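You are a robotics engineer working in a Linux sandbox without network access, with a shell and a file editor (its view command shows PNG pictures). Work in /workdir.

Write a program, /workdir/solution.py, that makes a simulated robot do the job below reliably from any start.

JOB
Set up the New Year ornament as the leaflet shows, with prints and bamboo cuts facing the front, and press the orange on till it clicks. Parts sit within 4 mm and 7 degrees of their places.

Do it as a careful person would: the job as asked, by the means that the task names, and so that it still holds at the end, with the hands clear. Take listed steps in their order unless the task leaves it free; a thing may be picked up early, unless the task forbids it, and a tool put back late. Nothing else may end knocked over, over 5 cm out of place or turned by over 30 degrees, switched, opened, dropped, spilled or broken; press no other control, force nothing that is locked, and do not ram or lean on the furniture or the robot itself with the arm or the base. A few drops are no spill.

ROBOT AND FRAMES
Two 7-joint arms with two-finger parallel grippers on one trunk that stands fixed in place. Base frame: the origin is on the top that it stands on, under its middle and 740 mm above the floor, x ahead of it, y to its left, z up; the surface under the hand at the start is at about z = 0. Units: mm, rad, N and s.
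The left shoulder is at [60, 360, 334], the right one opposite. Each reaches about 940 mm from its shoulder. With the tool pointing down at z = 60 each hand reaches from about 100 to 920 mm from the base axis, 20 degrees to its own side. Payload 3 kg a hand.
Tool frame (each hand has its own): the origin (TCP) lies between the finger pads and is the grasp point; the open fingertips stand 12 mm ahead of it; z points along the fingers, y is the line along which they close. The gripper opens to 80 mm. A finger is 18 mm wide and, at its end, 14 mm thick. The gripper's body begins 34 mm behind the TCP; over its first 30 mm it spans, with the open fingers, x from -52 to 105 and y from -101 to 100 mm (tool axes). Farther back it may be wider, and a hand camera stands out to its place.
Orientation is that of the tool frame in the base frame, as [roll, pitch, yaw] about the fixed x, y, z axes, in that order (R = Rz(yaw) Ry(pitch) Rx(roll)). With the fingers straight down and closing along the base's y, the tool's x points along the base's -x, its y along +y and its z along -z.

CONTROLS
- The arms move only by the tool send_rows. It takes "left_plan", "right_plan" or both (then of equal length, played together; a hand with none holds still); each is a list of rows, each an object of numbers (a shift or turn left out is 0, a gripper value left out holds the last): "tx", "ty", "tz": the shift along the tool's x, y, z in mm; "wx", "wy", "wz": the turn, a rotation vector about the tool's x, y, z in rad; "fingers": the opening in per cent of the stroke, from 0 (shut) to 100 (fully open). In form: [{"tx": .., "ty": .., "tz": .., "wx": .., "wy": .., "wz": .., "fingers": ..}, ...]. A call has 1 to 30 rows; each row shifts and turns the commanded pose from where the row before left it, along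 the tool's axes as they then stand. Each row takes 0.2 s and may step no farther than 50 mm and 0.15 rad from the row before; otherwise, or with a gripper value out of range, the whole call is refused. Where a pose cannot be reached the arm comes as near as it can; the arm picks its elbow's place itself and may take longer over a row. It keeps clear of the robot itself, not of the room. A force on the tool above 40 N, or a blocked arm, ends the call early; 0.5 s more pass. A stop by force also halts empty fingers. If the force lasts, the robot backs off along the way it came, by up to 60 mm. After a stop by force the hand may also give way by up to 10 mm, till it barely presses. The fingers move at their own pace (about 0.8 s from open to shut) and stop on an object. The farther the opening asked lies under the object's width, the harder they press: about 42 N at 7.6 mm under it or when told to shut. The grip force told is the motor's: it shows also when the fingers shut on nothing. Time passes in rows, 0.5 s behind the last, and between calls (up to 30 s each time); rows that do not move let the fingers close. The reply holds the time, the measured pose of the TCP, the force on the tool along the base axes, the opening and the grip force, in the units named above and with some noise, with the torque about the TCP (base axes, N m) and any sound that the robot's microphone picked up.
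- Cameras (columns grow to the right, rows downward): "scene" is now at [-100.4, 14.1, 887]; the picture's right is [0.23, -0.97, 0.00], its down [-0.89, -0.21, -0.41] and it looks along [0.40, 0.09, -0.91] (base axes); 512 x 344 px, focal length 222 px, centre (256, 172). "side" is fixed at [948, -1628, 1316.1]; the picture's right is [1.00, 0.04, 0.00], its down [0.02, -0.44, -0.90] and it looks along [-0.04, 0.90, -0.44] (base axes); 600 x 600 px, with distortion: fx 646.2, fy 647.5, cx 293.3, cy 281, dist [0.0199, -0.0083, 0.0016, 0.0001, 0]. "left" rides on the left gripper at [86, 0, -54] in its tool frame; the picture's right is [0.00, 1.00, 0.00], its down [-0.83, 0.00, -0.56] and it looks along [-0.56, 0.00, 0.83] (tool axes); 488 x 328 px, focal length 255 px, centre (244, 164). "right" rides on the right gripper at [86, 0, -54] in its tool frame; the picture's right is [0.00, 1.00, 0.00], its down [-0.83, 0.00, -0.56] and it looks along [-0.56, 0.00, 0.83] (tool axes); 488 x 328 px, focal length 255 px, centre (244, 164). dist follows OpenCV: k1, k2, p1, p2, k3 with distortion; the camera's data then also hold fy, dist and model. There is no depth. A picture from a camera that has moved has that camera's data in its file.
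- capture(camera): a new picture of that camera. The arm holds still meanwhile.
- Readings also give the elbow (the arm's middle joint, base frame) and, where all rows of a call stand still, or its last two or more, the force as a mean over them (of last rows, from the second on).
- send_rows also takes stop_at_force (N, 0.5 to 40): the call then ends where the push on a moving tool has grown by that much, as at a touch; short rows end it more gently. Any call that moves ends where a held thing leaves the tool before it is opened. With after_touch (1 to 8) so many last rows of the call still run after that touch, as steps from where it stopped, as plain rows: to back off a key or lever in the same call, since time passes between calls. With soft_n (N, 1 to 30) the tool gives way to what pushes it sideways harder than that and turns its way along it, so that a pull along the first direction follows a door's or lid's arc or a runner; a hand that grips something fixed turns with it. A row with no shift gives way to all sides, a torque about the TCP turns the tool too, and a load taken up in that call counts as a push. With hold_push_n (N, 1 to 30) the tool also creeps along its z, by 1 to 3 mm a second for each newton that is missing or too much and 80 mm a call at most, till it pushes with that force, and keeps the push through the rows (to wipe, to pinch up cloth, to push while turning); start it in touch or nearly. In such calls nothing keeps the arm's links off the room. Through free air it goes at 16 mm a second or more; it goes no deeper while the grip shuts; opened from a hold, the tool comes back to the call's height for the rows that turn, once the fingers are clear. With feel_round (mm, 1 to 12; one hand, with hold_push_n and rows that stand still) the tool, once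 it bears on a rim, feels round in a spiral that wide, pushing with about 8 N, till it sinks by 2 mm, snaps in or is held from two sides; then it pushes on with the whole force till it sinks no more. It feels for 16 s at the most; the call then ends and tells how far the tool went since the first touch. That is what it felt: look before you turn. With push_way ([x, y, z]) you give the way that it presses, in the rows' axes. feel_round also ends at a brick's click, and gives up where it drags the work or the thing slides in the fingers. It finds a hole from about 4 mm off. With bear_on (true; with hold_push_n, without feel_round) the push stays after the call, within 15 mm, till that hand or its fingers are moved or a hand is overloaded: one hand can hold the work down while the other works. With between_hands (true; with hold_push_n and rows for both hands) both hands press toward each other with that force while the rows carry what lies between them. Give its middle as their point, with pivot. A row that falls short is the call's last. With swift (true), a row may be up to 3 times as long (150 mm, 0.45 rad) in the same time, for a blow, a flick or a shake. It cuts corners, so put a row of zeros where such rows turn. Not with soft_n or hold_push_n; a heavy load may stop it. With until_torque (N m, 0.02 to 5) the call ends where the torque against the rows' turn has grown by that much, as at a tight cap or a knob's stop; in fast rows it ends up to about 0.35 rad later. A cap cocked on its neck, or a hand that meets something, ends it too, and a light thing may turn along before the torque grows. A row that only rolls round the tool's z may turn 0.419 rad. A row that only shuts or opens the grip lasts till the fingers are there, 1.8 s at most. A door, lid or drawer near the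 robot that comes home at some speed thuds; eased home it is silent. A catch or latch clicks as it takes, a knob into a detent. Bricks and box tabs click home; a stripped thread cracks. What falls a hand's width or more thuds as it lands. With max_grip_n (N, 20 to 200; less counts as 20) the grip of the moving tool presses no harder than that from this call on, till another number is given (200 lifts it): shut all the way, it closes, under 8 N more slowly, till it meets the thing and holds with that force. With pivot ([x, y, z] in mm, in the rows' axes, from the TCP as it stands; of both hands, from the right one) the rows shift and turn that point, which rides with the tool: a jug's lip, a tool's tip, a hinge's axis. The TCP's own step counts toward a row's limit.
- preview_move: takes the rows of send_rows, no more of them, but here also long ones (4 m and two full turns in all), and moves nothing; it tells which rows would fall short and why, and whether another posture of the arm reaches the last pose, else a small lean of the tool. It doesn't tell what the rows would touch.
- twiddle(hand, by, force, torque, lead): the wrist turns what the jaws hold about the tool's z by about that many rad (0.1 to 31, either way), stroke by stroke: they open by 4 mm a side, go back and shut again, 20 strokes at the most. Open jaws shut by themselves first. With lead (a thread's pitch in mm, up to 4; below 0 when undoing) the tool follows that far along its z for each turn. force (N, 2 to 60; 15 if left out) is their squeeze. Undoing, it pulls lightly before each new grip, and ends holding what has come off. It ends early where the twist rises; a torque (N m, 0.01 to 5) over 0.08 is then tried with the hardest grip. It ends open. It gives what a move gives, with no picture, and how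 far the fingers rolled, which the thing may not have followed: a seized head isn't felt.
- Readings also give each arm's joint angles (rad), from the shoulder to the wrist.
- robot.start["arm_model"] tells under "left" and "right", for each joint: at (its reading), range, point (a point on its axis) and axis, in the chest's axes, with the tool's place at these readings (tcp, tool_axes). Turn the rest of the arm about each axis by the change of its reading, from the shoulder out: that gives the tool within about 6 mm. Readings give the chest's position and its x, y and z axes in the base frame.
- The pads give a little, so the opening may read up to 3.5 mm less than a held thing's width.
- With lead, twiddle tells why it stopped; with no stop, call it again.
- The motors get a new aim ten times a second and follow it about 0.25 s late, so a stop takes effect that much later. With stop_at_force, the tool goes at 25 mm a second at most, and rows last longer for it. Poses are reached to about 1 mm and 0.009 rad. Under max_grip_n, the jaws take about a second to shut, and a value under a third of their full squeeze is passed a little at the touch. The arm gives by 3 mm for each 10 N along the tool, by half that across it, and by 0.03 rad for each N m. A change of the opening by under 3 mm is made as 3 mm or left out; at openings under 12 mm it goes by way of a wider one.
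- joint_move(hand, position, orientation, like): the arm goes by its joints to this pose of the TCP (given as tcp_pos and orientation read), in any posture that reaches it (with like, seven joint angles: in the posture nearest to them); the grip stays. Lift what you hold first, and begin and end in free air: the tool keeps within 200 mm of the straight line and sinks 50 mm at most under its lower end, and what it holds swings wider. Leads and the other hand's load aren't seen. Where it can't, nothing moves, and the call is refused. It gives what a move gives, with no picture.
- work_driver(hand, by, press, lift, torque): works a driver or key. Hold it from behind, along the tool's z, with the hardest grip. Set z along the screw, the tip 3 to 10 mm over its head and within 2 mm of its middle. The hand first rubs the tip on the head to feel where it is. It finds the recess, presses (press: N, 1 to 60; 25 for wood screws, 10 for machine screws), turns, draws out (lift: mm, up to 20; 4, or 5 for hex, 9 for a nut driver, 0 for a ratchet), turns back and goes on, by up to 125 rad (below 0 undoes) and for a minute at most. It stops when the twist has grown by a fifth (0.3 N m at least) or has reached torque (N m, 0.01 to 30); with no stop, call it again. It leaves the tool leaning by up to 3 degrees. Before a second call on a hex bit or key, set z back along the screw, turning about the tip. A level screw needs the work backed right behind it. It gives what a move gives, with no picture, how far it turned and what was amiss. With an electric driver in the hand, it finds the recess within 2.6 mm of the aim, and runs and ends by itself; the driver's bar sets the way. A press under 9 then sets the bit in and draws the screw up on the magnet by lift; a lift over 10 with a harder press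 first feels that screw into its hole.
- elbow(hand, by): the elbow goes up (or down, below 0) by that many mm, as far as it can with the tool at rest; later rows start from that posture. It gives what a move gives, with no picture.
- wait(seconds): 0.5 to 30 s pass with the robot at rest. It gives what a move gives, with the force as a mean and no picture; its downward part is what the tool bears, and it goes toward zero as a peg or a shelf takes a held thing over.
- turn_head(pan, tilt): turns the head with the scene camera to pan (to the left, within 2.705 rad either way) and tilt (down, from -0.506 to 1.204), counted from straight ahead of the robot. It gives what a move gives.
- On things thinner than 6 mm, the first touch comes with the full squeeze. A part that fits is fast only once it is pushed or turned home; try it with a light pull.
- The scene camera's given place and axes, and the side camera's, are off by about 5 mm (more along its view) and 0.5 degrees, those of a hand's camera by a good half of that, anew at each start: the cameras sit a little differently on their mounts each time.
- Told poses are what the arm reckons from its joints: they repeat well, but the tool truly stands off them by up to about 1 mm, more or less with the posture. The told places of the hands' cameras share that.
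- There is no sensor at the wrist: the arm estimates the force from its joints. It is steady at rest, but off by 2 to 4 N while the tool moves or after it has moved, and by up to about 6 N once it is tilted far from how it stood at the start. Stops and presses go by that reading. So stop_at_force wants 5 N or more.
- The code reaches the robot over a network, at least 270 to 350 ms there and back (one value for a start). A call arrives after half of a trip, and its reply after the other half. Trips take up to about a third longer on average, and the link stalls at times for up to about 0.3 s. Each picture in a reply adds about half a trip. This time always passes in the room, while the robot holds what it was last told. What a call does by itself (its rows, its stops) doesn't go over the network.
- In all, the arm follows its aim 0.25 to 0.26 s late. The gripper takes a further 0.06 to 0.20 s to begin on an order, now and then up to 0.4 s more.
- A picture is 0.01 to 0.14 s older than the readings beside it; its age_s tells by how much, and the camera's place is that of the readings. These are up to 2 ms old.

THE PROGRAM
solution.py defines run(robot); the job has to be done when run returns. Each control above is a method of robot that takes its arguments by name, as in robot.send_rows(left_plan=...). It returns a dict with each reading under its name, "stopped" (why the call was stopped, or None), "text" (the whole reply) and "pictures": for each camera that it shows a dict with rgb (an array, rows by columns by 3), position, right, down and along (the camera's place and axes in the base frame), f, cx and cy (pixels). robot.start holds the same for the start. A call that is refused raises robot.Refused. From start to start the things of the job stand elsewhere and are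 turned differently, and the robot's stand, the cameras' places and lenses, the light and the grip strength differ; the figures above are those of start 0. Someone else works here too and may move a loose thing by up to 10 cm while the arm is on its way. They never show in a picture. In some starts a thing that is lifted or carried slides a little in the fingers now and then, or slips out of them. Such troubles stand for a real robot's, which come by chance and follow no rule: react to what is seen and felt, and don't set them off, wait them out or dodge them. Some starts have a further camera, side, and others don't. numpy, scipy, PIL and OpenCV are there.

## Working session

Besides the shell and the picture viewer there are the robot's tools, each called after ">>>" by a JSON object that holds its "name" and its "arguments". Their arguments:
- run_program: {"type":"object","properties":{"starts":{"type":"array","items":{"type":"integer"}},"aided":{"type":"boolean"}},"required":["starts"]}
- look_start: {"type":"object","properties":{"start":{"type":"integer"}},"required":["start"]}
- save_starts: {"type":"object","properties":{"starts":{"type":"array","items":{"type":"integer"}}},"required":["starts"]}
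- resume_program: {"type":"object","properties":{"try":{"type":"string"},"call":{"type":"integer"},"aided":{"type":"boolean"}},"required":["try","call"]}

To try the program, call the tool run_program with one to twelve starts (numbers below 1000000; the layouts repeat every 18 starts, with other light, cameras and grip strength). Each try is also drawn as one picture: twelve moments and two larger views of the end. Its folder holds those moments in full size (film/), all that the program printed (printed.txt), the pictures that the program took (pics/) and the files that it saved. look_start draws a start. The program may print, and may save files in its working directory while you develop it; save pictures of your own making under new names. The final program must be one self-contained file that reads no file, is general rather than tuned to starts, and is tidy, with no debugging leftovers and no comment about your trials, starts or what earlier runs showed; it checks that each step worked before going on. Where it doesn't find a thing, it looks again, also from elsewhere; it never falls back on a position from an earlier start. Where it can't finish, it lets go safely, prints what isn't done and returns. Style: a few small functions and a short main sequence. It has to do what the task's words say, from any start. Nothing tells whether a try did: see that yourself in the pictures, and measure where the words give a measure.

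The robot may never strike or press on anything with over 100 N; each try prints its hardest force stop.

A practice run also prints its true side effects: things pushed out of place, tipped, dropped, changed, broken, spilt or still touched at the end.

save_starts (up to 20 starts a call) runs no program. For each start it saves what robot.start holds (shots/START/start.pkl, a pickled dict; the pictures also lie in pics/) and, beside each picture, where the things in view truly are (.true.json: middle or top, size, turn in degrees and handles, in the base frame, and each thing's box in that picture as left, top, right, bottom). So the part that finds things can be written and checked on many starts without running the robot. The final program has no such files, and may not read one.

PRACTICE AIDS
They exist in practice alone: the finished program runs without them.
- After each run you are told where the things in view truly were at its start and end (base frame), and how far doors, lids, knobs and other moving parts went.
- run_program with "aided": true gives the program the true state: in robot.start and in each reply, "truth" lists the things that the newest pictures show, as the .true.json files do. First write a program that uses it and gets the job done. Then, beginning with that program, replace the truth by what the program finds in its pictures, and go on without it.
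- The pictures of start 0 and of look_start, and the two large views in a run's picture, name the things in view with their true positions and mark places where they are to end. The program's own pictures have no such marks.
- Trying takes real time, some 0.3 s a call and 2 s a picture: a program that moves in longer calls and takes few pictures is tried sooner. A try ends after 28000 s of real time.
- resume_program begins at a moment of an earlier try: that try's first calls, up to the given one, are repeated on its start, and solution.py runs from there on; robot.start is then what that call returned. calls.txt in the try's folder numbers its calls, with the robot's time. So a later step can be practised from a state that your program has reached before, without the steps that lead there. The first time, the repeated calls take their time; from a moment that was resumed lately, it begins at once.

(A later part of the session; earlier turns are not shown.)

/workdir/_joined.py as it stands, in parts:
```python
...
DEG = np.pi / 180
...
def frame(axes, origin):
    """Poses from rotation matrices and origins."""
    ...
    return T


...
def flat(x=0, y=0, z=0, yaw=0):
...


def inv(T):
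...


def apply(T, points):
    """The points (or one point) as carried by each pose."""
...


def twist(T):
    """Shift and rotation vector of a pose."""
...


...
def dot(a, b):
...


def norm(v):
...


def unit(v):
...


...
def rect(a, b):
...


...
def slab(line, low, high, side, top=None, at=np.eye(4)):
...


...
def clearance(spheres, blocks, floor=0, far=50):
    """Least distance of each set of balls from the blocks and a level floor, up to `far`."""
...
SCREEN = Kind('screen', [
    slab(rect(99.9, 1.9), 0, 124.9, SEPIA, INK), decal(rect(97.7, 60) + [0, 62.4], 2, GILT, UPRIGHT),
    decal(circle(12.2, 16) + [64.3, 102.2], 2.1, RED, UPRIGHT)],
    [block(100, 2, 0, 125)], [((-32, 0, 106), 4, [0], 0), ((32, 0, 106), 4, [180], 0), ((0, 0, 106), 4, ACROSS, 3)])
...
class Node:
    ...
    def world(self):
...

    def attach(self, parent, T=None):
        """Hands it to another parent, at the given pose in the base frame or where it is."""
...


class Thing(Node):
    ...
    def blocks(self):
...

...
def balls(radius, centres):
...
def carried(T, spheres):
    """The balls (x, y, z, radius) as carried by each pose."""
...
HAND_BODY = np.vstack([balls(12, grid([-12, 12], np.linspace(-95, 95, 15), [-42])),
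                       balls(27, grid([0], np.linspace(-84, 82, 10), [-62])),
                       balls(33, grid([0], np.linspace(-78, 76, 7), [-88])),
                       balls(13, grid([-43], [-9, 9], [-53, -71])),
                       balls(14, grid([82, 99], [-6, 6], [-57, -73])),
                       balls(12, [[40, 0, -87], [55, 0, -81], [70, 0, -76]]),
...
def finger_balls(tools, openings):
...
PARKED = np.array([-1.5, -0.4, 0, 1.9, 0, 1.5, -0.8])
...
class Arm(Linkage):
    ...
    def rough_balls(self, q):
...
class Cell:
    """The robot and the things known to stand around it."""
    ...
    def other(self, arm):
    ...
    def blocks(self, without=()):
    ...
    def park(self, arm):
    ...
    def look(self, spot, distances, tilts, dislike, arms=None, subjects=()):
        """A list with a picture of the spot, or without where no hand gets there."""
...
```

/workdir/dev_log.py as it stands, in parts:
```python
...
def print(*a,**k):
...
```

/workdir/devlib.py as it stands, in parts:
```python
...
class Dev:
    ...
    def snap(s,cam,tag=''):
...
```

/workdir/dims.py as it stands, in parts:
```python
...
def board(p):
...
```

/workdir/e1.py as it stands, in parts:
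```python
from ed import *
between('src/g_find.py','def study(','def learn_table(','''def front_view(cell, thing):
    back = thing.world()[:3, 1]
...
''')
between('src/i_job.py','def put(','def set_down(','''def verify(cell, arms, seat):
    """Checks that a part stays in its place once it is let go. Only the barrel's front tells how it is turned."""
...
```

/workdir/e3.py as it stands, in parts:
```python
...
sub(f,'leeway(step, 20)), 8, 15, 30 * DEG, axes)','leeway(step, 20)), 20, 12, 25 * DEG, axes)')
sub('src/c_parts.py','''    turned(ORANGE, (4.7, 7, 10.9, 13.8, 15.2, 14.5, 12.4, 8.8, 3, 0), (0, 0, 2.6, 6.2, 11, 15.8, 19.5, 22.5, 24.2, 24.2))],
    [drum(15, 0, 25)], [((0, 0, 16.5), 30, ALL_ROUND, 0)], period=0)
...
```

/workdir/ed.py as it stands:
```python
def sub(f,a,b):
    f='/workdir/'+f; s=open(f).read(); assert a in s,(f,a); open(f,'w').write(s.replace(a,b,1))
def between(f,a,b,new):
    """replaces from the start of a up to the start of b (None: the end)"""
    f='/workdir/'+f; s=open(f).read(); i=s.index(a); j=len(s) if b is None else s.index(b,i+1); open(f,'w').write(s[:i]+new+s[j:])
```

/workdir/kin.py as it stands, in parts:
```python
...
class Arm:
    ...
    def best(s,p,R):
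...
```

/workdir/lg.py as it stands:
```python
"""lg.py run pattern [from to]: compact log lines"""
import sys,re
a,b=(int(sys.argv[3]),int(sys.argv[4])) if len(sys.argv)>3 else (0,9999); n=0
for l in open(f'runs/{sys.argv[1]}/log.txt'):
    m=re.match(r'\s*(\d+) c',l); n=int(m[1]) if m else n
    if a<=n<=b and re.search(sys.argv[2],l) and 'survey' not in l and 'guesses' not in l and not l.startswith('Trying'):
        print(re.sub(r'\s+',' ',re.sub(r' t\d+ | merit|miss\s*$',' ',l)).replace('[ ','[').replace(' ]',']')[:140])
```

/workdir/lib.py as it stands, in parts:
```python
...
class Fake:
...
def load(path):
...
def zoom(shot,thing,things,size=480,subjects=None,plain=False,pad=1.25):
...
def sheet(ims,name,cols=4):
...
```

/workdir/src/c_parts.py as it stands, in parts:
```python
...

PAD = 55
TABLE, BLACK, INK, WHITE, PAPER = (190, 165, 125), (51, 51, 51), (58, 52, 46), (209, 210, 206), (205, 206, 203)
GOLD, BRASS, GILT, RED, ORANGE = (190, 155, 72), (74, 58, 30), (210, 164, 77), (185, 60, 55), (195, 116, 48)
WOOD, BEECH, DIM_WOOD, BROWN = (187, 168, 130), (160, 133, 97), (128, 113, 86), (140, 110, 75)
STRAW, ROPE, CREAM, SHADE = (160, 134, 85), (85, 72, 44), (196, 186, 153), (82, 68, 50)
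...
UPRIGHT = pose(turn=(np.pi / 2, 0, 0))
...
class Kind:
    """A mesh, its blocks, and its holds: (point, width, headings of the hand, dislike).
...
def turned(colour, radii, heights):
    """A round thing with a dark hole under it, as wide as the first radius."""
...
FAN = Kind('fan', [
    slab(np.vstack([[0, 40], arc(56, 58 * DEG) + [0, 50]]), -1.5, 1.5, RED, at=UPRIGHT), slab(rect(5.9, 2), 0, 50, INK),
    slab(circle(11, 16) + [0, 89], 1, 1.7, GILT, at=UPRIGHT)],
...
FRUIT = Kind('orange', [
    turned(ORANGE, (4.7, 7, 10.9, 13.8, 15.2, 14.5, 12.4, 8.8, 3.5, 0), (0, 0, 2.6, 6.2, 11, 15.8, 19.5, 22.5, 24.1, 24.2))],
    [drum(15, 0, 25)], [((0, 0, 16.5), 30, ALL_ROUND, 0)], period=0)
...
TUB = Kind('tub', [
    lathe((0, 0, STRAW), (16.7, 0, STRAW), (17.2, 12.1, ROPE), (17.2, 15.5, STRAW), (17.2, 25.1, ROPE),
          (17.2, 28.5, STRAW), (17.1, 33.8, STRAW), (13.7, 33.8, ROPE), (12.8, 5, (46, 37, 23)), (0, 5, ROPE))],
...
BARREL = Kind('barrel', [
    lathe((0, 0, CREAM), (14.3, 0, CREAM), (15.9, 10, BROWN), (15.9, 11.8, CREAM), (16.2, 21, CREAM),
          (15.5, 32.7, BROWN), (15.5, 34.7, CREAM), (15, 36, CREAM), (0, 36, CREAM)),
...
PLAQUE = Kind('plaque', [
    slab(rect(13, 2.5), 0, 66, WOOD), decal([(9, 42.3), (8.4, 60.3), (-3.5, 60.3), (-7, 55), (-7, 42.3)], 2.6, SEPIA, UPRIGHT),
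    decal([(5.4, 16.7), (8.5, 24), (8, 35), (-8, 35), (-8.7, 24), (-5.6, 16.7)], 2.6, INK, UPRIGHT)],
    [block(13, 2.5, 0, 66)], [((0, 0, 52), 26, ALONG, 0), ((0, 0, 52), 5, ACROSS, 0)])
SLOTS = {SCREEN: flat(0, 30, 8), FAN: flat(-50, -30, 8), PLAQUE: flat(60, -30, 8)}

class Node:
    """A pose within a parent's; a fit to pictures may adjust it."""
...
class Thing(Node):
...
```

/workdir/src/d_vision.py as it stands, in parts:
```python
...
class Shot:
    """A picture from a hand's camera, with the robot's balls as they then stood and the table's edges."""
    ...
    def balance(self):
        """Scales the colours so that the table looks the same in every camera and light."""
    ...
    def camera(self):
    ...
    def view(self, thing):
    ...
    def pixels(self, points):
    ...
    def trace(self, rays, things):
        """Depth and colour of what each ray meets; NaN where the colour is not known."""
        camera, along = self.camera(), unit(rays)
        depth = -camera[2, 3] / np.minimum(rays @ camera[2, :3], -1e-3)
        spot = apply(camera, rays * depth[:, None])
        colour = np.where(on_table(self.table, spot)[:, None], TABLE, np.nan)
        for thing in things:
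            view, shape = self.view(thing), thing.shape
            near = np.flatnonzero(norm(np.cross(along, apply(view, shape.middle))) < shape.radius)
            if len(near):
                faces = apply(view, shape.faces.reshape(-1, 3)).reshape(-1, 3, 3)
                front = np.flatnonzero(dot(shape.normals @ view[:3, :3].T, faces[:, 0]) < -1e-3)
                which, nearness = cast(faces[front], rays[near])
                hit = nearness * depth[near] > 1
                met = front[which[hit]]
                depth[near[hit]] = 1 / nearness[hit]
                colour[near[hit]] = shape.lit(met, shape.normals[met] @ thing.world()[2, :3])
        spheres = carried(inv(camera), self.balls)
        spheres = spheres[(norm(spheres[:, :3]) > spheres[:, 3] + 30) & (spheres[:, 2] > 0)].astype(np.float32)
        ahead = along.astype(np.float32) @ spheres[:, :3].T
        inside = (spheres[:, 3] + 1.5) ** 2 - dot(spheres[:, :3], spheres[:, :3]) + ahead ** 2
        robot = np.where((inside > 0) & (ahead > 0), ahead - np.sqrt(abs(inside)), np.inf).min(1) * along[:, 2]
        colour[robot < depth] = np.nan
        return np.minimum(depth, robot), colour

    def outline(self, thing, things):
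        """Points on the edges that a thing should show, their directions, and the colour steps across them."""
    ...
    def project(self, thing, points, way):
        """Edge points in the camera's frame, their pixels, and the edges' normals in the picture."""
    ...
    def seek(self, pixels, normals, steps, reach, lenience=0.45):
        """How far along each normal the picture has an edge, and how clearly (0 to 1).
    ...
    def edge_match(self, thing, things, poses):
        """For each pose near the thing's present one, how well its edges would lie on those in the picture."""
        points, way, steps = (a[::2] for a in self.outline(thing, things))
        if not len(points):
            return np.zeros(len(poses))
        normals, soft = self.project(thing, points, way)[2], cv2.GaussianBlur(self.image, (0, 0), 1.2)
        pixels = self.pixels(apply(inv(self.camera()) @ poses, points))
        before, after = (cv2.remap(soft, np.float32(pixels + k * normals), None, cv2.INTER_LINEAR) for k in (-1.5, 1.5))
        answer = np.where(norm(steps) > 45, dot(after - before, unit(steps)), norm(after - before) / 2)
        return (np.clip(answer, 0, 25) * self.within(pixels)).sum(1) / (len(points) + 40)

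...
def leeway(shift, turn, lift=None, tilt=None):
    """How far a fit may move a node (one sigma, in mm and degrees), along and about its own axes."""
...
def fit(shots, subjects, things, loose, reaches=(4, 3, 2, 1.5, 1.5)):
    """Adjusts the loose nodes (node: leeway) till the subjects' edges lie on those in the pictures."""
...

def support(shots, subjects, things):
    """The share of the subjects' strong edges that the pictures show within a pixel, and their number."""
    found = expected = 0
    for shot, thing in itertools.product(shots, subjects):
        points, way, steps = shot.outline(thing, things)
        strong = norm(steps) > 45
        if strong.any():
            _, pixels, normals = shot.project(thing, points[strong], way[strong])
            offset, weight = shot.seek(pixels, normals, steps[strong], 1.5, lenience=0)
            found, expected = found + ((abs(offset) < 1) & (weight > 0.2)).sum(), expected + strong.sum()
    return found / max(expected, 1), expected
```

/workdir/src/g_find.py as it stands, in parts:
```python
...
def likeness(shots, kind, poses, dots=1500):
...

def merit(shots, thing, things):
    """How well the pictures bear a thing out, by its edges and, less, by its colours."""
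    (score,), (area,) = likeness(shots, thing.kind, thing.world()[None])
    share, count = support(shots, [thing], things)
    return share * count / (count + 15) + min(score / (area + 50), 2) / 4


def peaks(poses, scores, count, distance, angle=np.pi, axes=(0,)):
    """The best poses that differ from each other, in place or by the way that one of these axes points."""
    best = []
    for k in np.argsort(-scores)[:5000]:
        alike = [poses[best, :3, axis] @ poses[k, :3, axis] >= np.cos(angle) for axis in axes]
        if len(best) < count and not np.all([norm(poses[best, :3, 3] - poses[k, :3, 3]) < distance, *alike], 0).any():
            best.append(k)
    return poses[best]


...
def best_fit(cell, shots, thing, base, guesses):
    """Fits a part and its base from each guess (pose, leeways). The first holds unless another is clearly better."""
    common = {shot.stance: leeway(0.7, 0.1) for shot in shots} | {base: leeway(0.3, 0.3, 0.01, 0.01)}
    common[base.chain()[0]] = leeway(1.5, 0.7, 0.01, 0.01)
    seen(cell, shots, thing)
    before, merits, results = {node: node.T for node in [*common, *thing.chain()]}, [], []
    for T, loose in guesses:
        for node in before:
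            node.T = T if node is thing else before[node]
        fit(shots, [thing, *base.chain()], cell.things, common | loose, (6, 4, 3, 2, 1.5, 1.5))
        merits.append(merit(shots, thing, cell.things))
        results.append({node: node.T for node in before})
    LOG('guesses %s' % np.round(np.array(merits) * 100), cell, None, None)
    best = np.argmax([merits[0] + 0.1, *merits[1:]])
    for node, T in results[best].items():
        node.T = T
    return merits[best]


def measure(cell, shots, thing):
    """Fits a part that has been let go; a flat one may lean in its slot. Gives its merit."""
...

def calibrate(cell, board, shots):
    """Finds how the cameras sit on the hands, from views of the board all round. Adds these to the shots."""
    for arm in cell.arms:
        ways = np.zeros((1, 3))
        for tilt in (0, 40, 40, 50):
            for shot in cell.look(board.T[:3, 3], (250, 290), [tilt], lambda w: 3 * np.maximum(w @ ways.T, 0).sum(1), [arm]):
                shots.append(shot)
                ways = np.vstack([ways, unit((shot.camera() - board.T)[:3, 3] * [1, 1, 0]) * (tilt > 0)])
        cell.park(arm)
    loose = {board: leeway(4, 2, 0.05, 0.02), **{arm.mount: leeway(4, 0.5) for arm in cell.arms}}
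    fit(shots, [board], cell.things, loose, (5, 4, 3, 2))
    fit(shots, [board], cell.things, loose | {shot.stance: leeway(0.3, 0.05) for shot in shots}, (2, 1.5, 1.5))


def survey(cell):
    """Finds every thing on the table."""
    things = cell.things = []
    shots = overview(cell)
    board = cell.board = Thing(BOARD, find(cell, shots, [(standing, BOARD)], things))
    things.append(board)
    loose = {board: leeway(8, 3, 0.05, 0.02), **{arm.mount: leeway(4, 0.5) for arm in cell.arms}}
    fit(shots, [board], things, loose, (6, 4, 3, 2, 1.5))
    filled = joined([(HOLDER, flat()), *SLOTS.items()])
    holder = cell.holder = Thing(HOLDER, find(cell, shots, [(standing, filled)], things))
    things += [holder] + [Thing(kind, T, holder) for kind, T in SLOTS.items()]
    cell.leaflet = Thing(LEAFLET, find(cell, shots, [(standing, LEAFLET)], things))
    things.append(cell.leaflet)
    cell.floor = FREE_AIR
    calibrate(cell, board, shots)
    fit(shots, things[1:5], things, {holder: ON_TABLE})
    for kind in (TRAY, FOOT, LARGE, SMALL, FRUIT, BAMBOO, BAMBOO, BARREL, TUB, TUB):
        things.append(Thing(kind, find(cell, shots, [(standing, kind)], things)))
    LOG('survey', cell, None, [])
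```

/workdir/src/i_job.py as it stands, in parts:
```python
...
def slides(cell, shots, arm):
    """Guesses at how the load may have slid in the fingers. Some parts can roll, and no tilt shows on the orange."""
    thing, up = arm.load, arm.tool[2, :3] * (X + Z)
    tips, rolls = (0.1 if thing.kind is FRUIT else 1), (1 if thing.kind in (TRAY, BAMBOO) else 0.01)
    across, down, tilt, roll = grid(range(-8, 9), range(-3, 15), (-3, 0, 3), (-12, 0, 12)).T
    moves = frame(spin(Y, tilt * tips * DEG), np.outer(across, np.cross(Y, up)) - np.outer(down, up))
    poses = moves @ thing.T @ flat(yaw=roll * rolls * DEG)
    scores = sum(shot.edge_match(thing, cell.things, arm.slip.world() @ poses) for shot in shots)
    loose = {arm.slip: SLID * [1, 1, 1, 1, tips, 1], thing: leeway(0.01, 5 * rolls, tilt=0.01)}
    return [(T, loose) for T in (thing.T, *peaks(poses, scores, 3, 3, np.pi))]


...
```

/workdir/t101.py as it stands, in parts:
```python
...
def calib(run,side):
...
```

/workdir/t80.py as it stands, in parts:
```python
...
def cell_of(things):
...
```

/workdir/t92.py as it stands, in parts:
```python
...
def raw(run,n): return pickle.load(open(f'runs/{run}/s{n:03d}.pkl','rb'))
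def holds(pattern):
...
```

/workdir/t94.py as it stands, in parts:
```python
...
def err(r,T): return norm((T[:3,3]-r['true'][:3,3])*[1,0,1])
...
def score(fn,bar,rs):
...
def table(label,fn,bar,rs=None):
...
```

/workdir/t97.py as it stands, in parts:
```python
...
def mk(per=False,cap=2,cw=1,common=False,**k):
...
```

```bash
cd /workdir && export OMP_NUM_THREADS=1 OPENBLAS_NUM_THREADS=1 && python - <<'E'
from ed import *
sub('src/c_parts.py',"""    turned(ORANGE, (4.7, 7, 10.9, 13.8, 15.2, 14.5, 12.4, 8.8, 3.5, 0), (0, 0, 2.6, 6.2, 11, 15.8, 19.5, 22.5, 24.1, 24.2))],""",
"""    turned(ORANGE, (4.7, 7.6, 11.2, 14.1, 15.5, 14.7, 12.6, 9, 3.6, 0), (0, 0, 2.5, 6.1, 11, 15.9, 19.6, 22.7, 24.4, 24.5))],""")
sub('src/c_parts.py',"(14.3, 0, CREAM)","(14.8, 0, CREAM)")
sub('src/c_parts.py',"(16.7, 0, STRAW)","(16.9, 0, STRAW)")
sub('src/c_parts.py',"-1.5, 1.5, RED, at=UPRIGHT)","-1.6, 1.6, RED, at=UPRIGHT)")
sub('src/c_parts.py',"slab(rect(13, 2.5), 0, 66, WOOD)","slab(rect(12.9, 2.5), 0, 66, WOOD)")
sub('src/c_parts.py',"SLOTS = {","PADS = Kind('pads', [slab(rect(9, 4.4), -5.7, 8.6, (PAD,) * 3, at=flat(y=y)) for y in (-44.4, 44.4)], [])\nSLOTS = {")
sub('src/d_vision.py',"np.inf).min(1) * along[:, 2]","np.inf)\n        robot = robot.min(1, initial=np.inf) * along[:, 2]")
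E
cat > t103.py <<'E'
from t101 import *
import copy
def session(run):
    n=int(run.split('start')[1]); cell=Cell(Fake(pickle.load(open(f'/workdir/shots/{n%18}/start.pkl','rb')))); shots=[]
    fs=[f for f in sorted(glob.glob(f'runs/{run}/pics/*.json'),key=lambda f:int(f.split('/')[-1].split('_')[0])) if ('left' in f or 'right' in f) and '/000_' not in f and 'true' not in f]
    for f in fs[:22]:
        c=json.load(open(f)); arm=cell.arms['right' in f]; C=frame(Rotation.from_matrix(np.transpose([c[k] for k in('right','down','along')])).as_matrix(),c['position'])
        tool=C@inv(arm.mount.T); arm.stance=Node(tool); o=cell.other(arm)
        sp=np.vstack([carried(tool,HAND_BODY),finger_balls(tool,80.),o.rough_balls(PARKED),balls(60,[[0,0,20],[0,0,90]])]+[balls(80,np.linspace(a.points[0]*[1,1,0],a.points[0],5)) for a in cell.arms])
        c['rgb']=cv2.imread(f[:-4]+'png')[...,::-1].copy(); s=Shot(arm,c,sp,cell.table); arm.gain=calib(run,arm.side)[1]; s.balance(); shots.append(s)
    things=[]
    for l in open(f'runs/{run}/log.txt'):
        if m:=re.match(r'\s*1 c\d+ t\d+ survey (.*) \[(.*?)\] (\S+)',l): things.append(Thing(BYNAME[m[1]],flat(*map(float,m[2].split()),float(m[3])*DEG)))
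    cell.things=things; b=things[0].T[:3,3]
    close=[s for s in shots[8:] if norm(s.pixels(apply(inv(s.camera()),b))-s.centre)<15 and norm(s.camera()[:3,3]-b)<300][:8]
    for arm in cell.arms: arm.mount.T=calib(run,arm.side)[0]
    return cell,shots[:8],close
def views(shots):
    pads=Thing(PADS,flat(z=5000)); v=[copy.copy(s) for s in shots]
    for s in v: s.stance=pads
    return pads,v
if __name__=='__main__':
  A=[];E=[]
  for run in sorted(os.path.basename(f) for f in glob.glob('runs/027*')):
    cell,shots,close=session(run); pads,v=views(shots); old=[a.mount.T for a in cell.arms]
    fit(v,[pads],[pads],{a.mount:leeway(4,.05) for a in cell.arms},(6,4,3,2,1.5,1.5))
    d=[(o@inv(a.mount.T))[:3,3] for o,a in zip(old,cell.arms)]; A+=d
    print(run,len(close),*d,support(v,[pads],[pads]))
    for s in v:
        p,w,st=s.outline(pads,[pads]); sn,px,nm=s.project(pads,p,w); o,wt=s.seek(px,nm,st,2)
        for pi,wi,oi,ti,ni,xi in zip(p,w,o,wt,nm,px):
            c=s.pixels(apply(s.view(pads),np.array([0,44.4*np.sign(pi[1]),1.4])))
            if ti>.8: E.append((tuple(np.where(abs(wi)>.5,99,[pi[0],abs(pi[1]),pi[2]]).round()),oi*np.sign(ni@(xi-c))/2.5))
  print(np.mean(A,0),np.median(A,0),np.std(A,0))
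  for k in sorted({e[0] for e in E}):
    v=np.array([e[1] for e in E if e[0]==k]); print(np.array(k),len(v),np.percentile(v,(15,50,85)))
E
python t103.py
```

```text
027_start100 8 [0.58 0.07 0.27] [0.62 0.26 0.45] (0.0, 0)
027_start101 8 [0.52 0.01 0.17] [ 0.68 -0.31 -0.04] (0.0, 0)
027_start102 8 [0.58 0.13 0.43] [0.23 0.01 0.34] (0.0, 0)
027_start104 8 [ 1.45 -0.09 -0.48] [ 1.01 -0.59  0.92] (0.0, 0)
027_start105 8 [ 0.57  0.08 -0.27] [0.6  0.15 0.48] (0.0, 0)
027_start107 8 [0.75 0.08 0.13] [0.21 0.09 0.22] (0.0, 0)
027_start108 8 [ 0.49 -0.17  0.18] [0.65 0.52 0.74] (0.0, 0)
027_start93 8 [ 0.09 -0.03  0.06] [ 0.87 -0.15  0.62] (0.0, 0)
027_start94 8 [ 0.47 -0.24  0.38] [0.52 0.3  0.45] (0.0, 0)
027_start95 8 [ 0.17  1.69 -1.19] [0.54 0.01 0.84] (0.0, 0)
027_start96 8 [0.79 0.11 0.14] [0.3  0.15 0.25] (0.0, 0)
027_start99 8 [ 0.53 -0.13 -0.15] [0.51 0.05 0.81] (0.0, 0)
[0.57 0.08 0.24] [0.56 0.06 0.26] [0.28 0.4  0.45]
[-9. 40. 99.] 2960 [-0.31 -0.05  0.07]
[-9. 99. -6.] 2213 [0.17 0.36 0.55]
[ 9. 40. 99.] 400 [-0.49 -0.23  0.42]
[ 9. 49. 99.] 3920 [0.05 0.19 0.31]
[ 9. 99. -6.] 390 [-0.09  0.62  0.82]
[ 9. 99.  9.] 2201 [-0.25 -0.06  0.04]
[99. 40. -6.] 444 [-0.73 -0.4  -0.14]
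[99. 40.  9.] 1256 [-0.01  0.47  0.82]
[99. 49. -6.] 4969 [-0.16 -0.08 -0.  ]
```

```bash
cd /workdir && export OMP_NUM_THREADS=1 OPENBLAS_NUM_THREADS=1 && python - <<'E'
from ed import *
sub('src/c_parts.py',"slab(rect(9, 4.4), -5.7, 8.6, (PAD,) * 3, at=flat(y=y)) for y in (-44.4, 44.4)]","slab(rect(9, 4.5), -5.5, 9.1, PAD, at=flat(y=y)) for y in (-44.5, 44.5)]")
sub('src/c_parts.py',"PADS = Kind('pads'","PADS = Kind('open pads'")
sub('src/c_parts.py',"PAD = 55\n","PAD = (55, 55, 55)\n")
between('src/g_find.py','def calibrate(','def survey(','''def calibrate(cell, board, shots):
    """Finds how the cameras sit on the hands, from their own pads and from views of the board all round.

    These views are added to the shots."""
    pads, close = Thing(PADS, flat(z=5000)), [copy.copy(shot) for shot in shots]  # apart from all else
    for shot in close:
        shot.stance = pads
    for arm in cell.arms:
        ways = np.zeros((1, 3))
        for tilt in (0, 40, 40, 50):
            for shot in cell.look(board.T[:3, 3], (250, 290), [tilt], lambda w: 3 * np.maximum(w @ ways.T, 0).sum(1), [arm]):
                shots.append(shot)
                ways = np.vstack([ways, unit((shot.camera() - board.T)[:3, 3] * [1, 1, 0]) * (tilt > 0)])
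        cell.park(arm)
    loose = {board: leeway(4, 2, 0.05, 0.02), **{arm.mount: leeway(4, 0.5) for arm in cell.arms}}
    fit(shots, [board], cell.things, loose, (5, 4, 3, 2))
    loose |= {shot.stance: leeway(0.5, 0.07) for shot in shots}
    fit(shots + close, [board, pads], cell.things + [pads], loose, (7, 5, 3, 2, 1.5, 1.5))


''')
E
grep -n "def survey" src/g_find.py; cat > t104.py <<'E'
from t103 import *
A=[]; OUT={}
for run in sorted(os.path.basename(f) for f in glob.glob('runs/027*')):
    cell,shots,close=session(run); old=[a.mount.T for a in cell.arms]; board=cell.things[0]; b0=board.T; todo=list(close)
    cell.look=lambda *a:[todo.pop(0)]; cell.park=lambda a:None; t=time.time(); calibrate(cell,board,shots)
    d=[twist(o@inv(a.mount.T))*[1,1,1,57,57,57] for o,a in zip(old,cell.arms)]; A+=d
    tr=[t for t in LAY[int(run.split('start')[1])%18] if t['name']=='lacquer board'][0]['centre'][:2]
    print(run[9:],*np.round(d,1),b0[:2,3]-tr,board.T[:2,3]-tr,'%.2f'%support(close,[board],cell.things)[0],'%.0fs'%(time.time()-t)); OUT[run]={a.side:a.mount.T for a in cell.arms}
print(np.median(A,0),np.std(A,0)); pickle.dump(OUT,open('mounts.pkl','wb'))
E
python t104.py
```

```text
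304:def survey(cell):
100 [ 0.2 -0.   0.1 -0.1 -0.  -0.1] [ 0.2  0.3  0.4  0.1 -0.1 -0.1] [0.2 0.3] [0.23 0.5 ] 0.95 2s
101 [ 0.   0.1  0.1  0.  -0.1  0. ] [ 0.2 -0.3 -0.1  0.  -0.1 -0. ] [ 0.3 -0.3] [ 0.2  -0.17] 0.94 2s
102 [ 0.2  0.1  0.3  0.1 -0.1  0.1] [-0.1 -0.   0.2  0.1 -0.1 -0.1] [0.6 0.6] [0.55 0.47] 0.97 2s
104 [ 1.  -0.1 -0.5 -0.1 -0.2  0.2] [ 0.9 -0.7  0.8 -0.1 -0.3 -0. ] [-0.1 -0.5] [ 0.04 -0.28] 0.76 2s
105 [-0.   0.2 -0.2  0.1  0.  -0. ] [ 0.1  0.1  0.4 -0.  -0.1 -0.1] [0.2 0.1] [ 0.27 -0.08] 0.94 2s
107 [ 0.4  0.1  0.  -0.1  0.1  0. ] [-0.1  0.1  0.   0.   0.2  0. ] [-0.4  0.1] [-0.55  0.05] 0.96 2s
108 [ 0.1 -0.3  0.2 -0.2  0.1 -0.1] [ 0.4  0.5  0.8 -0.2 -0.1  0.1] [-0.1  0. ] [-0.09  0.47] 0.89 2s
93 [-0.3 -0.1 -0.  -0.1  0.2 -0.1] [ 0.4 -0.2  0.6 -0.  -0.2 -0.1] [0.5 0.1] [0.45 0.19] 0.96 2s
94 [ 0.4 -0.2  0.1 -0.2 -0.   0.1] [ 0.1  0.3  0.4 -0.  -0.1  0.1] [-0.4  0. ] [-0.56 -0.37] 0.96 2s
95 [-0.3  1.7 -1.1  0.1  0.2  0.2] [-0.   0.2  0.8  0.2 -0.2  0.2] [1. 0.] [1.05 0.35] 0.90 2s
96 [ 0.3  0.1  0.1 -0.  -0.2 -0.2] [-0.3  0.1  0.2 -0.1 -0.1 -0.2] [-0.1  0.3] [0.19 0.36] 0.96 2s
99 [ 0.1 -0.1 -0.3 -0.1  0.  -0.1] [ 0.1 -0.   0.7 -0.1 -0.3 -0.2] [0.4 0. ] [ 0.42 -0.33] 0.95 2s
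[ 0.12  0.07  0.17 -0.03 -0.07 -0.02] [0.3  0.41 0.43 0.11 0.13 0.12]
```

```bash
cd /workdir && export OMP_NUM_THREADS=1 OPENBLAS_NUM_THREADS=1 && python - <<'E'
from ed import *
sub('src/d_vision.py',"answer = np.where(norm(steps) > 45, dot(after - before, unit(steps)), norm(after - before) / 2)",
"answer = np.fmax(dot(after - before, unit(steps)), norm(after - before) / 2)")
sub('src/i_job.py',"range(-8, 9), range(-3, 15), (-3, 0, 3)","range(-10, 11), range(-8, 20), (-4, 0, 4)")
E
mkdir -p old/c1 && mv cands?.pkl old/c1/; for k in 0 1; do nohup python t93.py $k > c$k.log 2>&1 & done; sleep 570; tail -qn 1 c0.log c1.log
```

```text
025_start72 tub 484 565
025_start77 screen 484 568
```

```bash
cd /workdir && export OMP_NUM_THREADS=1 OPENBLAS_NUM_THREADS=1 && while pgrep -f t93.py >/dev/null; do sleep 5; done; cat > t105.py <<'E'
from t97 import *
REAL={('027_start105',48),('027_start105',50),('026_start86',27),('026_start86',29),('027_start105',112),('027_start105',113),('025_start58',156),('025_start58',157),('027_start107',46),('027_start107',47),('027_start95',50),('027_start95',51),('026_start85',74)}
rs=[r for r in R if (r['run'],r['n']) not in REAL]
new=mk(per=True,len_=.45,strong=False,cw=.55)
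if __name__=='__main__':
  table('old',old,.1,rs)
  for b in (.05,.1,.15,.2,.3): table('new %.2f'%b,new,b,rs)
  table('oracle',lambda fs,r:-err(r,[c for c in r['cands'] if c['f'] is fs][0]['T']),0,rs)
  e=score(new,.1,rs)
  for r,x in zip(rs,e):
    if (x>2 and not r['slid'] or x>4) and not (r['first'] and r['name'] in ('fan','screen')): print(r['run'],r['n'],r['name'],r['slid'],len(r['cands'][0]['f']),np.round([100*new(c['f'],r) for c in r['cands']]).astype(int),np.round([err(r,c['T']) for c in r['cands']]).astype(int))
E
python t105.py
```

```text
old             | 25  4  0  0  0  1  2  2 |  2  0  0  0  0  2  0  2 | 34 31  6  1  6  5  3  4 |  3  3  8  0  2  3  0  5
new 0.05        | 26  6  2  0  0  2  2  3 |  1  0  0  0  0  1  0  2 | 28 29  4  0  0  5  3  4 |  5  3  3  0  2  3  0  6
new 0.10        | 21  3  1  0  0  2  1  2 |  1  0  0  0  0  1  0  2 | 29 29  4  0  0  5  3  4 |  7  4  3  0  2  3  0  6
new 0.15        | 18  1  0  0  0  2  1  2 |  0  0  0  0  0  1  0  1 | 29 31  4  0  0  5  3  4 |  8  4  5  0  2  3  1  7
new 0.20        | 17  1  0  0  0  2  1  2 |  0  0  0  0  0  0  0  1 | 30 34  4  0  0  5  3  4 | 10  4  7  0  3  3  2  8
new 0.30        |  5  0  0  0  0  2  0  0 |  0  0  0  0  0  0  0  0 | 32 34  6  0  0  6  4  6 | 16 14 11  1  5  3  4 12
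oracle          |  0  0  0  0  0  0  0  0 |  0  0  0  0  0  0  0  0 | 19 20  1  0  0  5  2  3 |  2  1  3  0  2  2  0  4
027_start96 98 tub 0 1 [68 97 97 97 97] [1 2 2 2 2]
027_start96 100 tub 0 2 [71 94 95 94 94] [1 2 3 2 3]
027_start107 70 orange 1 1 [-16 -12  71  71  70] [11 13  9  4  8]
026_start89 48 fan 1 2 [73 83 81 82 82] [5 3 1 1 3]
026_start84 153 plaque 1 1 [47 54 70 75 50] [11 12  4  4  4]
025_start68 190 barrel 0 1 [69 97 97 97 98] [0 2 2 2 2]
025_start68 17 screen 1 2 [55 61 62 39 41] [5 2 2 4 5]
025_start63 90 orange 0 1 [50 52 77 48 85] [1 3 2 4 2]
027_start96 88 tub 0 1 [65 92 93 92 93] [1 3 3 3 3]
027_start96 89 tub 0 2 [ 88 102 102 102 102] [1 3 3 3 3]
027_start95 191 plaque 0 1 [61 64 75 73 75] [ 0  4 10 10  9]
027_start95 191 plaque 1 1 [45 53 69 60 73] [ 7  3  1 15 11]
027_start95 159 bamboo 1 1 [36 40 60 57 60] [ 5 10  4  5  5]
027_start95 107 orange 0 1 [54 93 92 93 92] [1 2 3 2 3]
027_start95 108 orange 0 2 [73 89 89 86 88] [1 3 3 3 3]
027_start104 18 screen 0 2 [68 72 75 78 72] [0 5 5 5 5]
027_start104 18 screen 1 2 [39 55 79 75 71] [11  5  5  5  5]
026_start92 103 bamboo 1 2 [36 55 63 62 49] [ 9  5  5  6 11]
026_start90 140 plaque 1 1 [57 56 61 55 56] [10 10  3  4  5]
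026_start86 17 screen 1 2 [50 52 59 59 58] [11  4  0  0  0]
026_start73 49 fan 1 2 [72 81 78 81 80] [8 1 2 2 1]
025_start58 62 small mochi 1 2 [26 29 27 29 16] [ 8  7  7  7 19]
```

```bash
cd /workdir && export OMP_NUM_THREADS=1 OPENBLAS_NUM_THREADS=1 && python - <<'E'
from ed import *
between('src/d_vision.py','def support(','    found = expected = 0','''def support(shots, subjects, things, lenience=0):
    """The share of the subjects' strong edges that the pictures show within a pixel, and their number.

    With lenience all edges count, whatever their colours."""
''')
sub('src/d_vision.py',"        strong = norm(steps) > 45\n","        strong = (norm(steps) > 45) | (lenience > 0)\n")
sub('src/d_vision.py',"1.5, lenience=0)","1.5, lenience)")
between('src/g_find.py','def merit(','def peaks(','''def merit(shots, thing, things, lenience=0):
    """How well the pictures bear a thing out, by its edges and, less, by its colours."""
    (score,), (area,) = likeness(shots, thing.kind, thing.world()[None])
    share, count = support(shots, [thing], things, lenience)
    return share * count / (count + 15) + min(score / (area + 50), 2) / 4 * (1 - lenience)


''')
sub('src/g_find.py','''The first holds unless another is clearly better."""''','''The first holds unless another is clearly better.

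    They are compared with lenience, as the hand shades the part. Gives the merit of the best."""''')
sub('src/g_find.py',"merits.append(merit(shots, thing, cell.things))","merits.append(sum(merit([shot], thing, cell.things, 0.45) for shot in shots))")
sub('src/g_find.py','''    best = np.argmax([merits[0] + 0.1, *merits[1:]])
    for node, T in results[best].items():
        node.T = T
    return merits[best]''','''    for node, T in results[np.argmax([merits[0] + 0.12, *merits[1:]])].items():
        node.T = T
    return merit(shots, thing, cell.things)''')
E
cat > t106.py <<'E'
from t92 import *
from t80 import cell_of
run=sys.argv[1]
for l in open(f'runs/{run}/log.txt'):
    if ' verify ' in l and 'foot' not in l:
        n=int(l.split()[0]); shots,things,thing,D=snap(run,n); cell=cell_of(things); sc=[t for t in things if t.kind is SCREEN][0]; sc.attach(cell.board); sc.T=flat(0,70,14)
        m=measure(cell,shots,sc); print(n,thing.name,'%.2f'%m,sc.T[:3,3]-[0,70,14],'lean %.1f'%(sc.T[1,2]*57),'mid %.1f'%(apply(sc.T,sc.shape.middle)[1]-70),[tuple(np.round(support([s],[sc],things,.45),2).tolist()) for s in shots])
E
python t106.py 027_start93
```

```text
26 screen 0.88 [ 1.28 -0.62  0.3 ] lean 0.1 mid -0.6 [(0.93, 464.0), (0.92, 383.0)]
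36 tray 1.14 [0.28 1.37 0.86] lean 1.5 mid 2.9 [(0.65, 79.0), (0.93, 362.0)]
46 large mochi 1.47 [ 0.76 -0.51  0.14] lean 3.5 mid 3.2 [(0.85, 539.0), (0.8, 432.0)]
56 fan 1.27 [ 0.5  -0.07  0.03] lean 3.3 mid 3.5 [(0.89, 669.0), (0.9, 345.0)]
66 small mochi 1.43 [ 0.92  0.12 -0.04] lean 3.2 mid 3.6 [(0.89, 623.0), (0.95, 586.0)]
76 orange 1.44 [ 0.86  0.68 -0.03] lean 2.8 mid 3.6 [(0.85, 567.0), (0.96, 348.0)]
86 tub 1.22 [ 0.89 -0.32  0.53] lean 2.7 mid 2.5 [(0.9, 541.0), (0.93, 497.0)]
118 tub 1.00 [ 0.65 -0.41  0.52] lean 3.1 mid 2.8 [(0.88, 585.0), (0.84, 377.0)]
131 bamboo 1.20 [ 0.89 -0.32  0.33] lean 3.0 mid 2.8 [(0.85, 915.0), (0.92, 483.0)]
142 bamboo 1.13 [ 0.94 -0.22  0.26] lean 3.1 mid 3.1 [(0.85, 837.0), (0.88, 554.0)]
153 barrel 0.74 [0.12 0.82 0.62] lean 0.3 mid 1.1 [(0.85, 186.0), (0.72, 200.0)]
163 plaque 1.10 [0.71 0.48 0.78] lean 1.0 mid 1.5 [(0.3, 30.0), (0.94, 263.0)]
```

```bash
cd /workdir && export OMP_NUM_THREADS=1 OPENBLAS_NUM_THREADS=1 && python lg.py 027_start93 '.' 26 36 | cut -c1-120; cat > t107.py <<'E'
from t92 import *
from t80 import cell_of
run='027_start93'; ims=[]
for n in (27,31,32,33,35,36):
        shots,things,thing,D=snap(run,n); cell=cell_of(things); sc=[t for t in things if t.kind is SCREEN][0]; sc.attach(cell.board); sc.T=flat(0,70,14)
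        r=shots[0].rec; room=clearance(carried(r['tool'],HAND_BODY),sc.blocks()),clearance(finger_balls(r['tool'],r['width']),sc.blocks())
        m=measure(cell,shots,sc); print(n,thing.name,'%.2f'%m,sc.T[:3,3]-[0,70,14],'lean %.1f'%(sc.T[1,2]*57),'mid %.1f'%(apply(sc.T,sc.shape.middle)[1]-70),[tuple(np.round(support([s],[sc],things,.45),2).tolist()) for s in shots],np.round(room,1))
E
python t107.py
```

```text
 26 c191 screen verify 0.89 r0.90/115 l1.00/89 miss [1.4 0.2 0.2 0.] 
 REFUSED left from [-1.94, 0.65, 1.34, 2.45, -0.65, 0.56, -0.64] to [-2.42, 0.98, 1.55, 2.84, -1.3, 0.85, -0.49] other [
 REFUSED left from [-2.18, 0.79, 1.45, 2.65, -0.95, 0.69, -0.57] to [-2.42, 0.98, 1.55, 2.84, -1.3, 0.85, -0.49] other [
 REFUSED left from [-2.3, 0.86, 1.5, 2.75, -1.11, 0.75, -0.54] to [-2.42, 0.98, 1.55, 2.84, -1.3, 0.85, -0.49] other [-1
 TROUBLE joint_move was refused: it found no way there; nothing moved c205 
 27 c212 tray take 1.04 l0.83/774 
 28 c215 tray take 1.19 l0.83/678 
 29 c218 tray take 1.02 l0.75/509 
 30 c219 tray gripped left 2.3 of 3.0 pitch 10 cost 17 
 31 c226 tray watch 1.35 l0.96/469 miss [1.9 108.4 0.2 0.3] slip [0. -0. 0. 0. 0. 0.] 
 32 c233 tray watch 1.41 l0.96/482 r0.91/371 miss [0.4 26.5 0.2 0.4] slip [-0. -0. 0. -0. -0.1 0.] 
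 33 c237 tray watch 1.44 l0.97/498 r0.94/287 miss [0.4 11.5 0.2 0.4] slip [-0. -0. 0. -0. -0.1 0.] 
 34 c239 tray inserted False [2.3 -1.2 1.] 
 35 c242 tray watch 1.40 l0.96/501 r0.94/274 miss [0.4 0.8 0.2 0.4] slip [-0. -0. 0. -0. -0.1 0.] 
 36 c248 tray verify 1.44 l0.96/849 r0.93/532 miss [0.5 0.8 0.4 0.3] 
27 tray 0.00 [0. 0. 0.] lean 0.0 mid -0.1 [(0.0, 0.0)] [50. 50.]
31 tray 1.29 [0.99 0.24 0.37] lean -0.5 mid -0.4 [(0.89, 166.0)] [50. 50.]
32 tray 1.07 [-0.61  1.19  0.07] lean -0.7 mid 0.3 [(0.53, 38.0), (0.85, 314.0)] [ 9.7 50. ]
33 tray 1.23 [-0.67  1.18  0.18] lean -0.8 mid 0.1 [(0.59, 27.0), (0.86, 311.0)] [ 7.1 50. ]
35 tray 1.22 [ 0.2  -0.32  0.68] lean 2.2 mid 2.0 [(0.67, 12.0), (0.81, 312.0)] [ 5. 50.]
36 tray 1.14 [0.28 1.37 0.86] lean 1.5 mid 2.9 [(0.65, 79.0), (0.93, 362.0)] [19.9 50. ]
```

```bash
cd /workdir && export OMP_NUM_THREADS=1 OPENBLAS_NUM_THREADS=1 && cat > t107.py <<'E'
from t92 import *
from t80 import cell_of
run='027_start93'; ims=[]
for n in (33,35):
        shots,things,thing,D=snap(run,n); cell=cell_of(things); sc=[t for t in things if t.kind is SCREEN][0]; sc.attach(cell.board); sc.T=flat(0,70,14)
        r=shots[0].rec; c=clearance(carried(r['tool'],HAND_BODY)[:,None],sc.blocks()); k=np.argsort(c)[:3]; print(HAND_BODY[k].tolist(),c[k])
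        print(apply(inv(r['tool'])@sc.world(),np.array([[-100,-2,125.],[100,-2,125]])))
        c=clearance(r['balls'][:,None],sc.blocks()); k=np.argsort(c)[:3]; print(carried(inv(r['tool']),r['balls'][k]).round().tolist(),c[k])
        ims.append(zoom(shots[1],sc,things,size=600,pad=1.2))
sheet(ims,'a.png',2)
E
python t107.py
```

```text
[[0.0, -84.0, -62.0, 27.0], [12.0, -95.0, -42.0, 12.0], [-12.0, -95.0, -42.0, 12.0]] [7.15 9.25 9.38]
[[ -89.91 -116.8   -66.54]
 [ 107.1  -115.74  -32.11]]
[[-337.0, -372.0, 31.0, 80.0], [-363.0, 347.0, 27.0, 80.0], [-406.0, -15.0, -1.0, 60.0]] [-80. -80. -40.]
[[0.0, -84.0, -62.0, 27.0], [12.0, -95.0, -42.0, 12.0], [-12.0, -95.0, -42.0, 12.0]] [4.98 8.91 9.04]
[[ -88.74 -116.46  -77.09]
 [ 108.27 -115.38  -42.67]]
[[-336.0, -372.0, 21.0, 80.0], [-362.0, 348.0, 17.0, 80.0], [-405.0, -14.0, -11.0, 60.0]] [-80. -80. -40.]
```

View /workdir/pics/a.png

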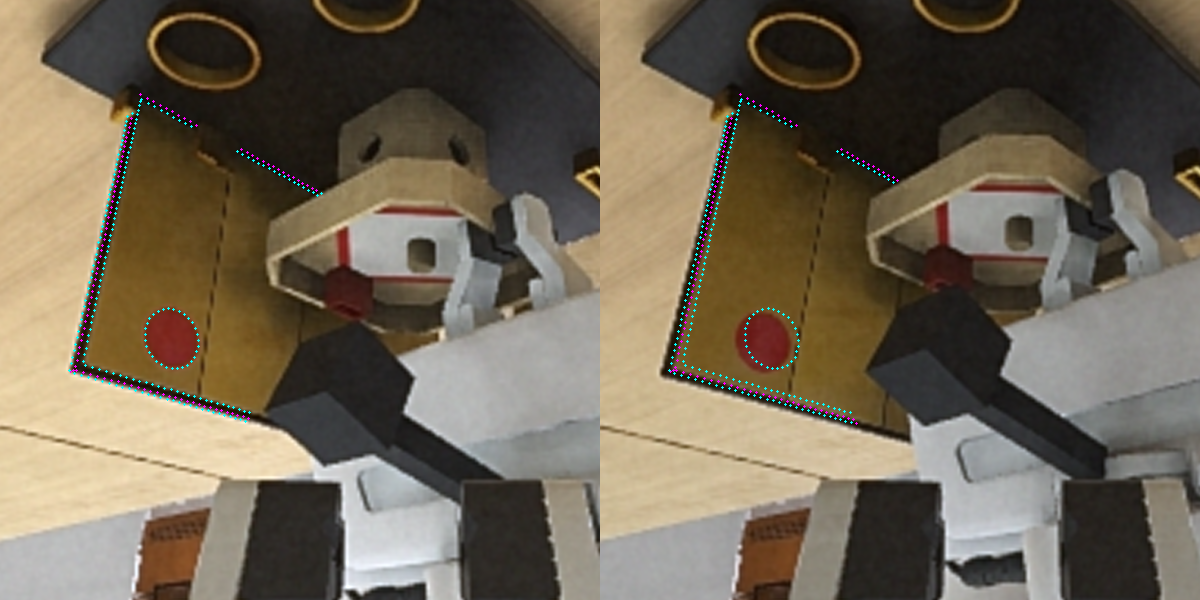

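```bash
cd /workdir && export OMP_NUM_THREADS=1 OPENBLAS_NUM_THREADS=1 && cat > t108.py <<'E'
from t92 import *
from t80 import cell_of
def lean(run,n):
    shots,things,thing,D=snap(run,n); cell=cell_of(things); sc=[t for t in things if t.kind is SCREEN][0]; sc.attach(cell.board); sc.T=flat(0,70,14)
    measure(cell,shots,sc); return apply(sc.T,np.array([0,0,125.]))[1]-70
out=[]
for h in holds('02[5-7]*'):
    if h['name'] in('foot','screen') or not h['watch'] or not h['verify']: continue
    D=raw(h['run'],h['watch'][-1]); r=D['shots'][0]; sc=[Thing(SCREEN,T) for n,T in D['things'] if n=='screen'][0]
    c=clearance(carried(r['tool'],HAND_BODY)[:,None],sc.blocks(),-np.inf)
    if c.min()<7: print(h['run'],h['name'],r['side'][0],h['pitch'],'%.1f'%c.min(),HAND_BODY[c.argmin()].round().astype(int).tolist(),'top %.1f -> %.1f'%(lean(h['run'],h['watch'][1]),lean(h['run'],h['verify'])))
E
python t108.py
```

```text
025_start60 tub r -10 6.0 [0, 50, -88, 33] top -1.2 -> -3.8
025_start60 bamboo l 50 5.8 [12, -41, -42, 12] top -3.7 -> -4.0
025_start63 tray l 10 1.1 [-43, -9, -53, 13] top 0.7 -> 0.2
025_start63 large mochi r 0 4.0 [-12, -95, -42, 12] top -0.2 -> -0.2
025_start66 bamboo r 50 3.5 [12, -54, -42, 12] top -0.1 -> -0.0
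025_start68 large mochi l 0 2.7 [-12, -95, -42, 12] top 0.3 -> 0.5
025_start69 large mochi r 0 2.4 [-12, -95, -42, 12] top 0.1 -> 0.2
025_start71 large mochi r 0 3.6 [-12, 95, -42, 12] top -0.6 -> -0.1
025_start71 bamboo l 50 5.2 [12, 54, -42, 12] top -1.0 -> -0.7
025_start72 large mochi r 0 3.8 [-12, 95, -42, 12] top 5.4 -> 6.8
025_start77 large mochi r 0 3.4 [-12, 95, -42, 12] top -0.1 -> 0.2
026_start73 large mochi r 0 3.8 [-12, -95, -42, 12] top -0.8 -> -0.0
026_start73 tub r 40 5.1 [12, 54, -42, 12] top -0.1 -> -0.3
026_start75 large mochi r 0 2.8 [-12, 95, -42, 12] top 0.5 -> 0.4
026_start83 bamboo l 50 4.6 [12, 54, -42, 12] top -0.3 -> -0.7
026_start84 tray l 0 3.0 [-12, 95, -42, 12] top 0.1 -> -0.1
026_start85 tray l -20 3.4 [-12, 95, -42, 12] top -0.1 -> 0.0
026_start86 large mochi l 0 4.3 [-12, -95, -42, 12] top 4.9 -> 5.3
026_start89 large mochi r 0 3.8 [-12, 95, -42, 12] top -0.7 -> -0.2
026_start89 tub l 40 6.6 [12, 54, -42, 12] top -1.3 -> -0.9
026_start89 bamboo l 50 4.6 [12, 54, -42, 12] top -0.1 -> -0.9
026_start90 large mochi r 20 6.1 [12, 95, -42, 12] top 3.7 -> 3.7
027_start101 tub l 40 6.5 [12, 54, -42, 12] top -0.8 -> -0.3
027_start102 tray l 0 5.6 [0, -84, -62, 27] top -0.4 -> 0.2
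027_start102 bamboo r 50 6.6 [12, -54, -42, 12] top -1.2 -> -0.8
027_start104 large mochi l 0 4.1 [-12, -95, -42, 12] top -0.3 -> -0.4
027_start104 small mochi r 20 5.9 [12, 95, -42, 12] top 0.1 -> 0.5
027_start105 tray l 0 2.1 [0, 82, -62, 27] top -4.4 -> -4.5
027_start105 large mochi r -10 4.6 [-12, 95, -42, 12] top -4.2 -> -4.4
027_start107 large mochi r 0 2.6 [-12, 95, -42, 12] top -0.6 -> -0.4
027_start107 bamboo l 50 3.8 [12, 54, -42, 12] top -0.2 -> -1.9
027_start108 tray r -20 3.6 [0, 82, -62, 27] top -3.6 -> -2.7
027_start108 large mochi r -10 4.7 [-12, 95, -42, 12] top -2.9 -> -3.1
027_start93 tray l 10 4.7 [0, -84, -62, 27] top -0.4 -> 4.7
027_start93 tub r -10 6.8 [0, -52, -88, 33] top 5.8 -> 6.3
027_start94 large mochi r 0 3.6 [-12, -95, -42, 12] top 0.2 -> 0.0
027_start94 bamboo r 50 3.5 [12, -54, -42, 12] top -0.7 -> -0.7
027_start95 large mochi r 20 4.2 [12, -95, -42, 12] top 0.1 -> 0.1
027_start96 tray l 0 6.3 [0, -84, -62, 27] top 0.3 -> -0.1
027_start96 tub r -10 6.1 [0, 50, -88, 33] top -0.1 -> -0.4
027_start99 large mochi r 0 3.5 [-12, -95, -42, 12] top -0.0 -> 0.1
```

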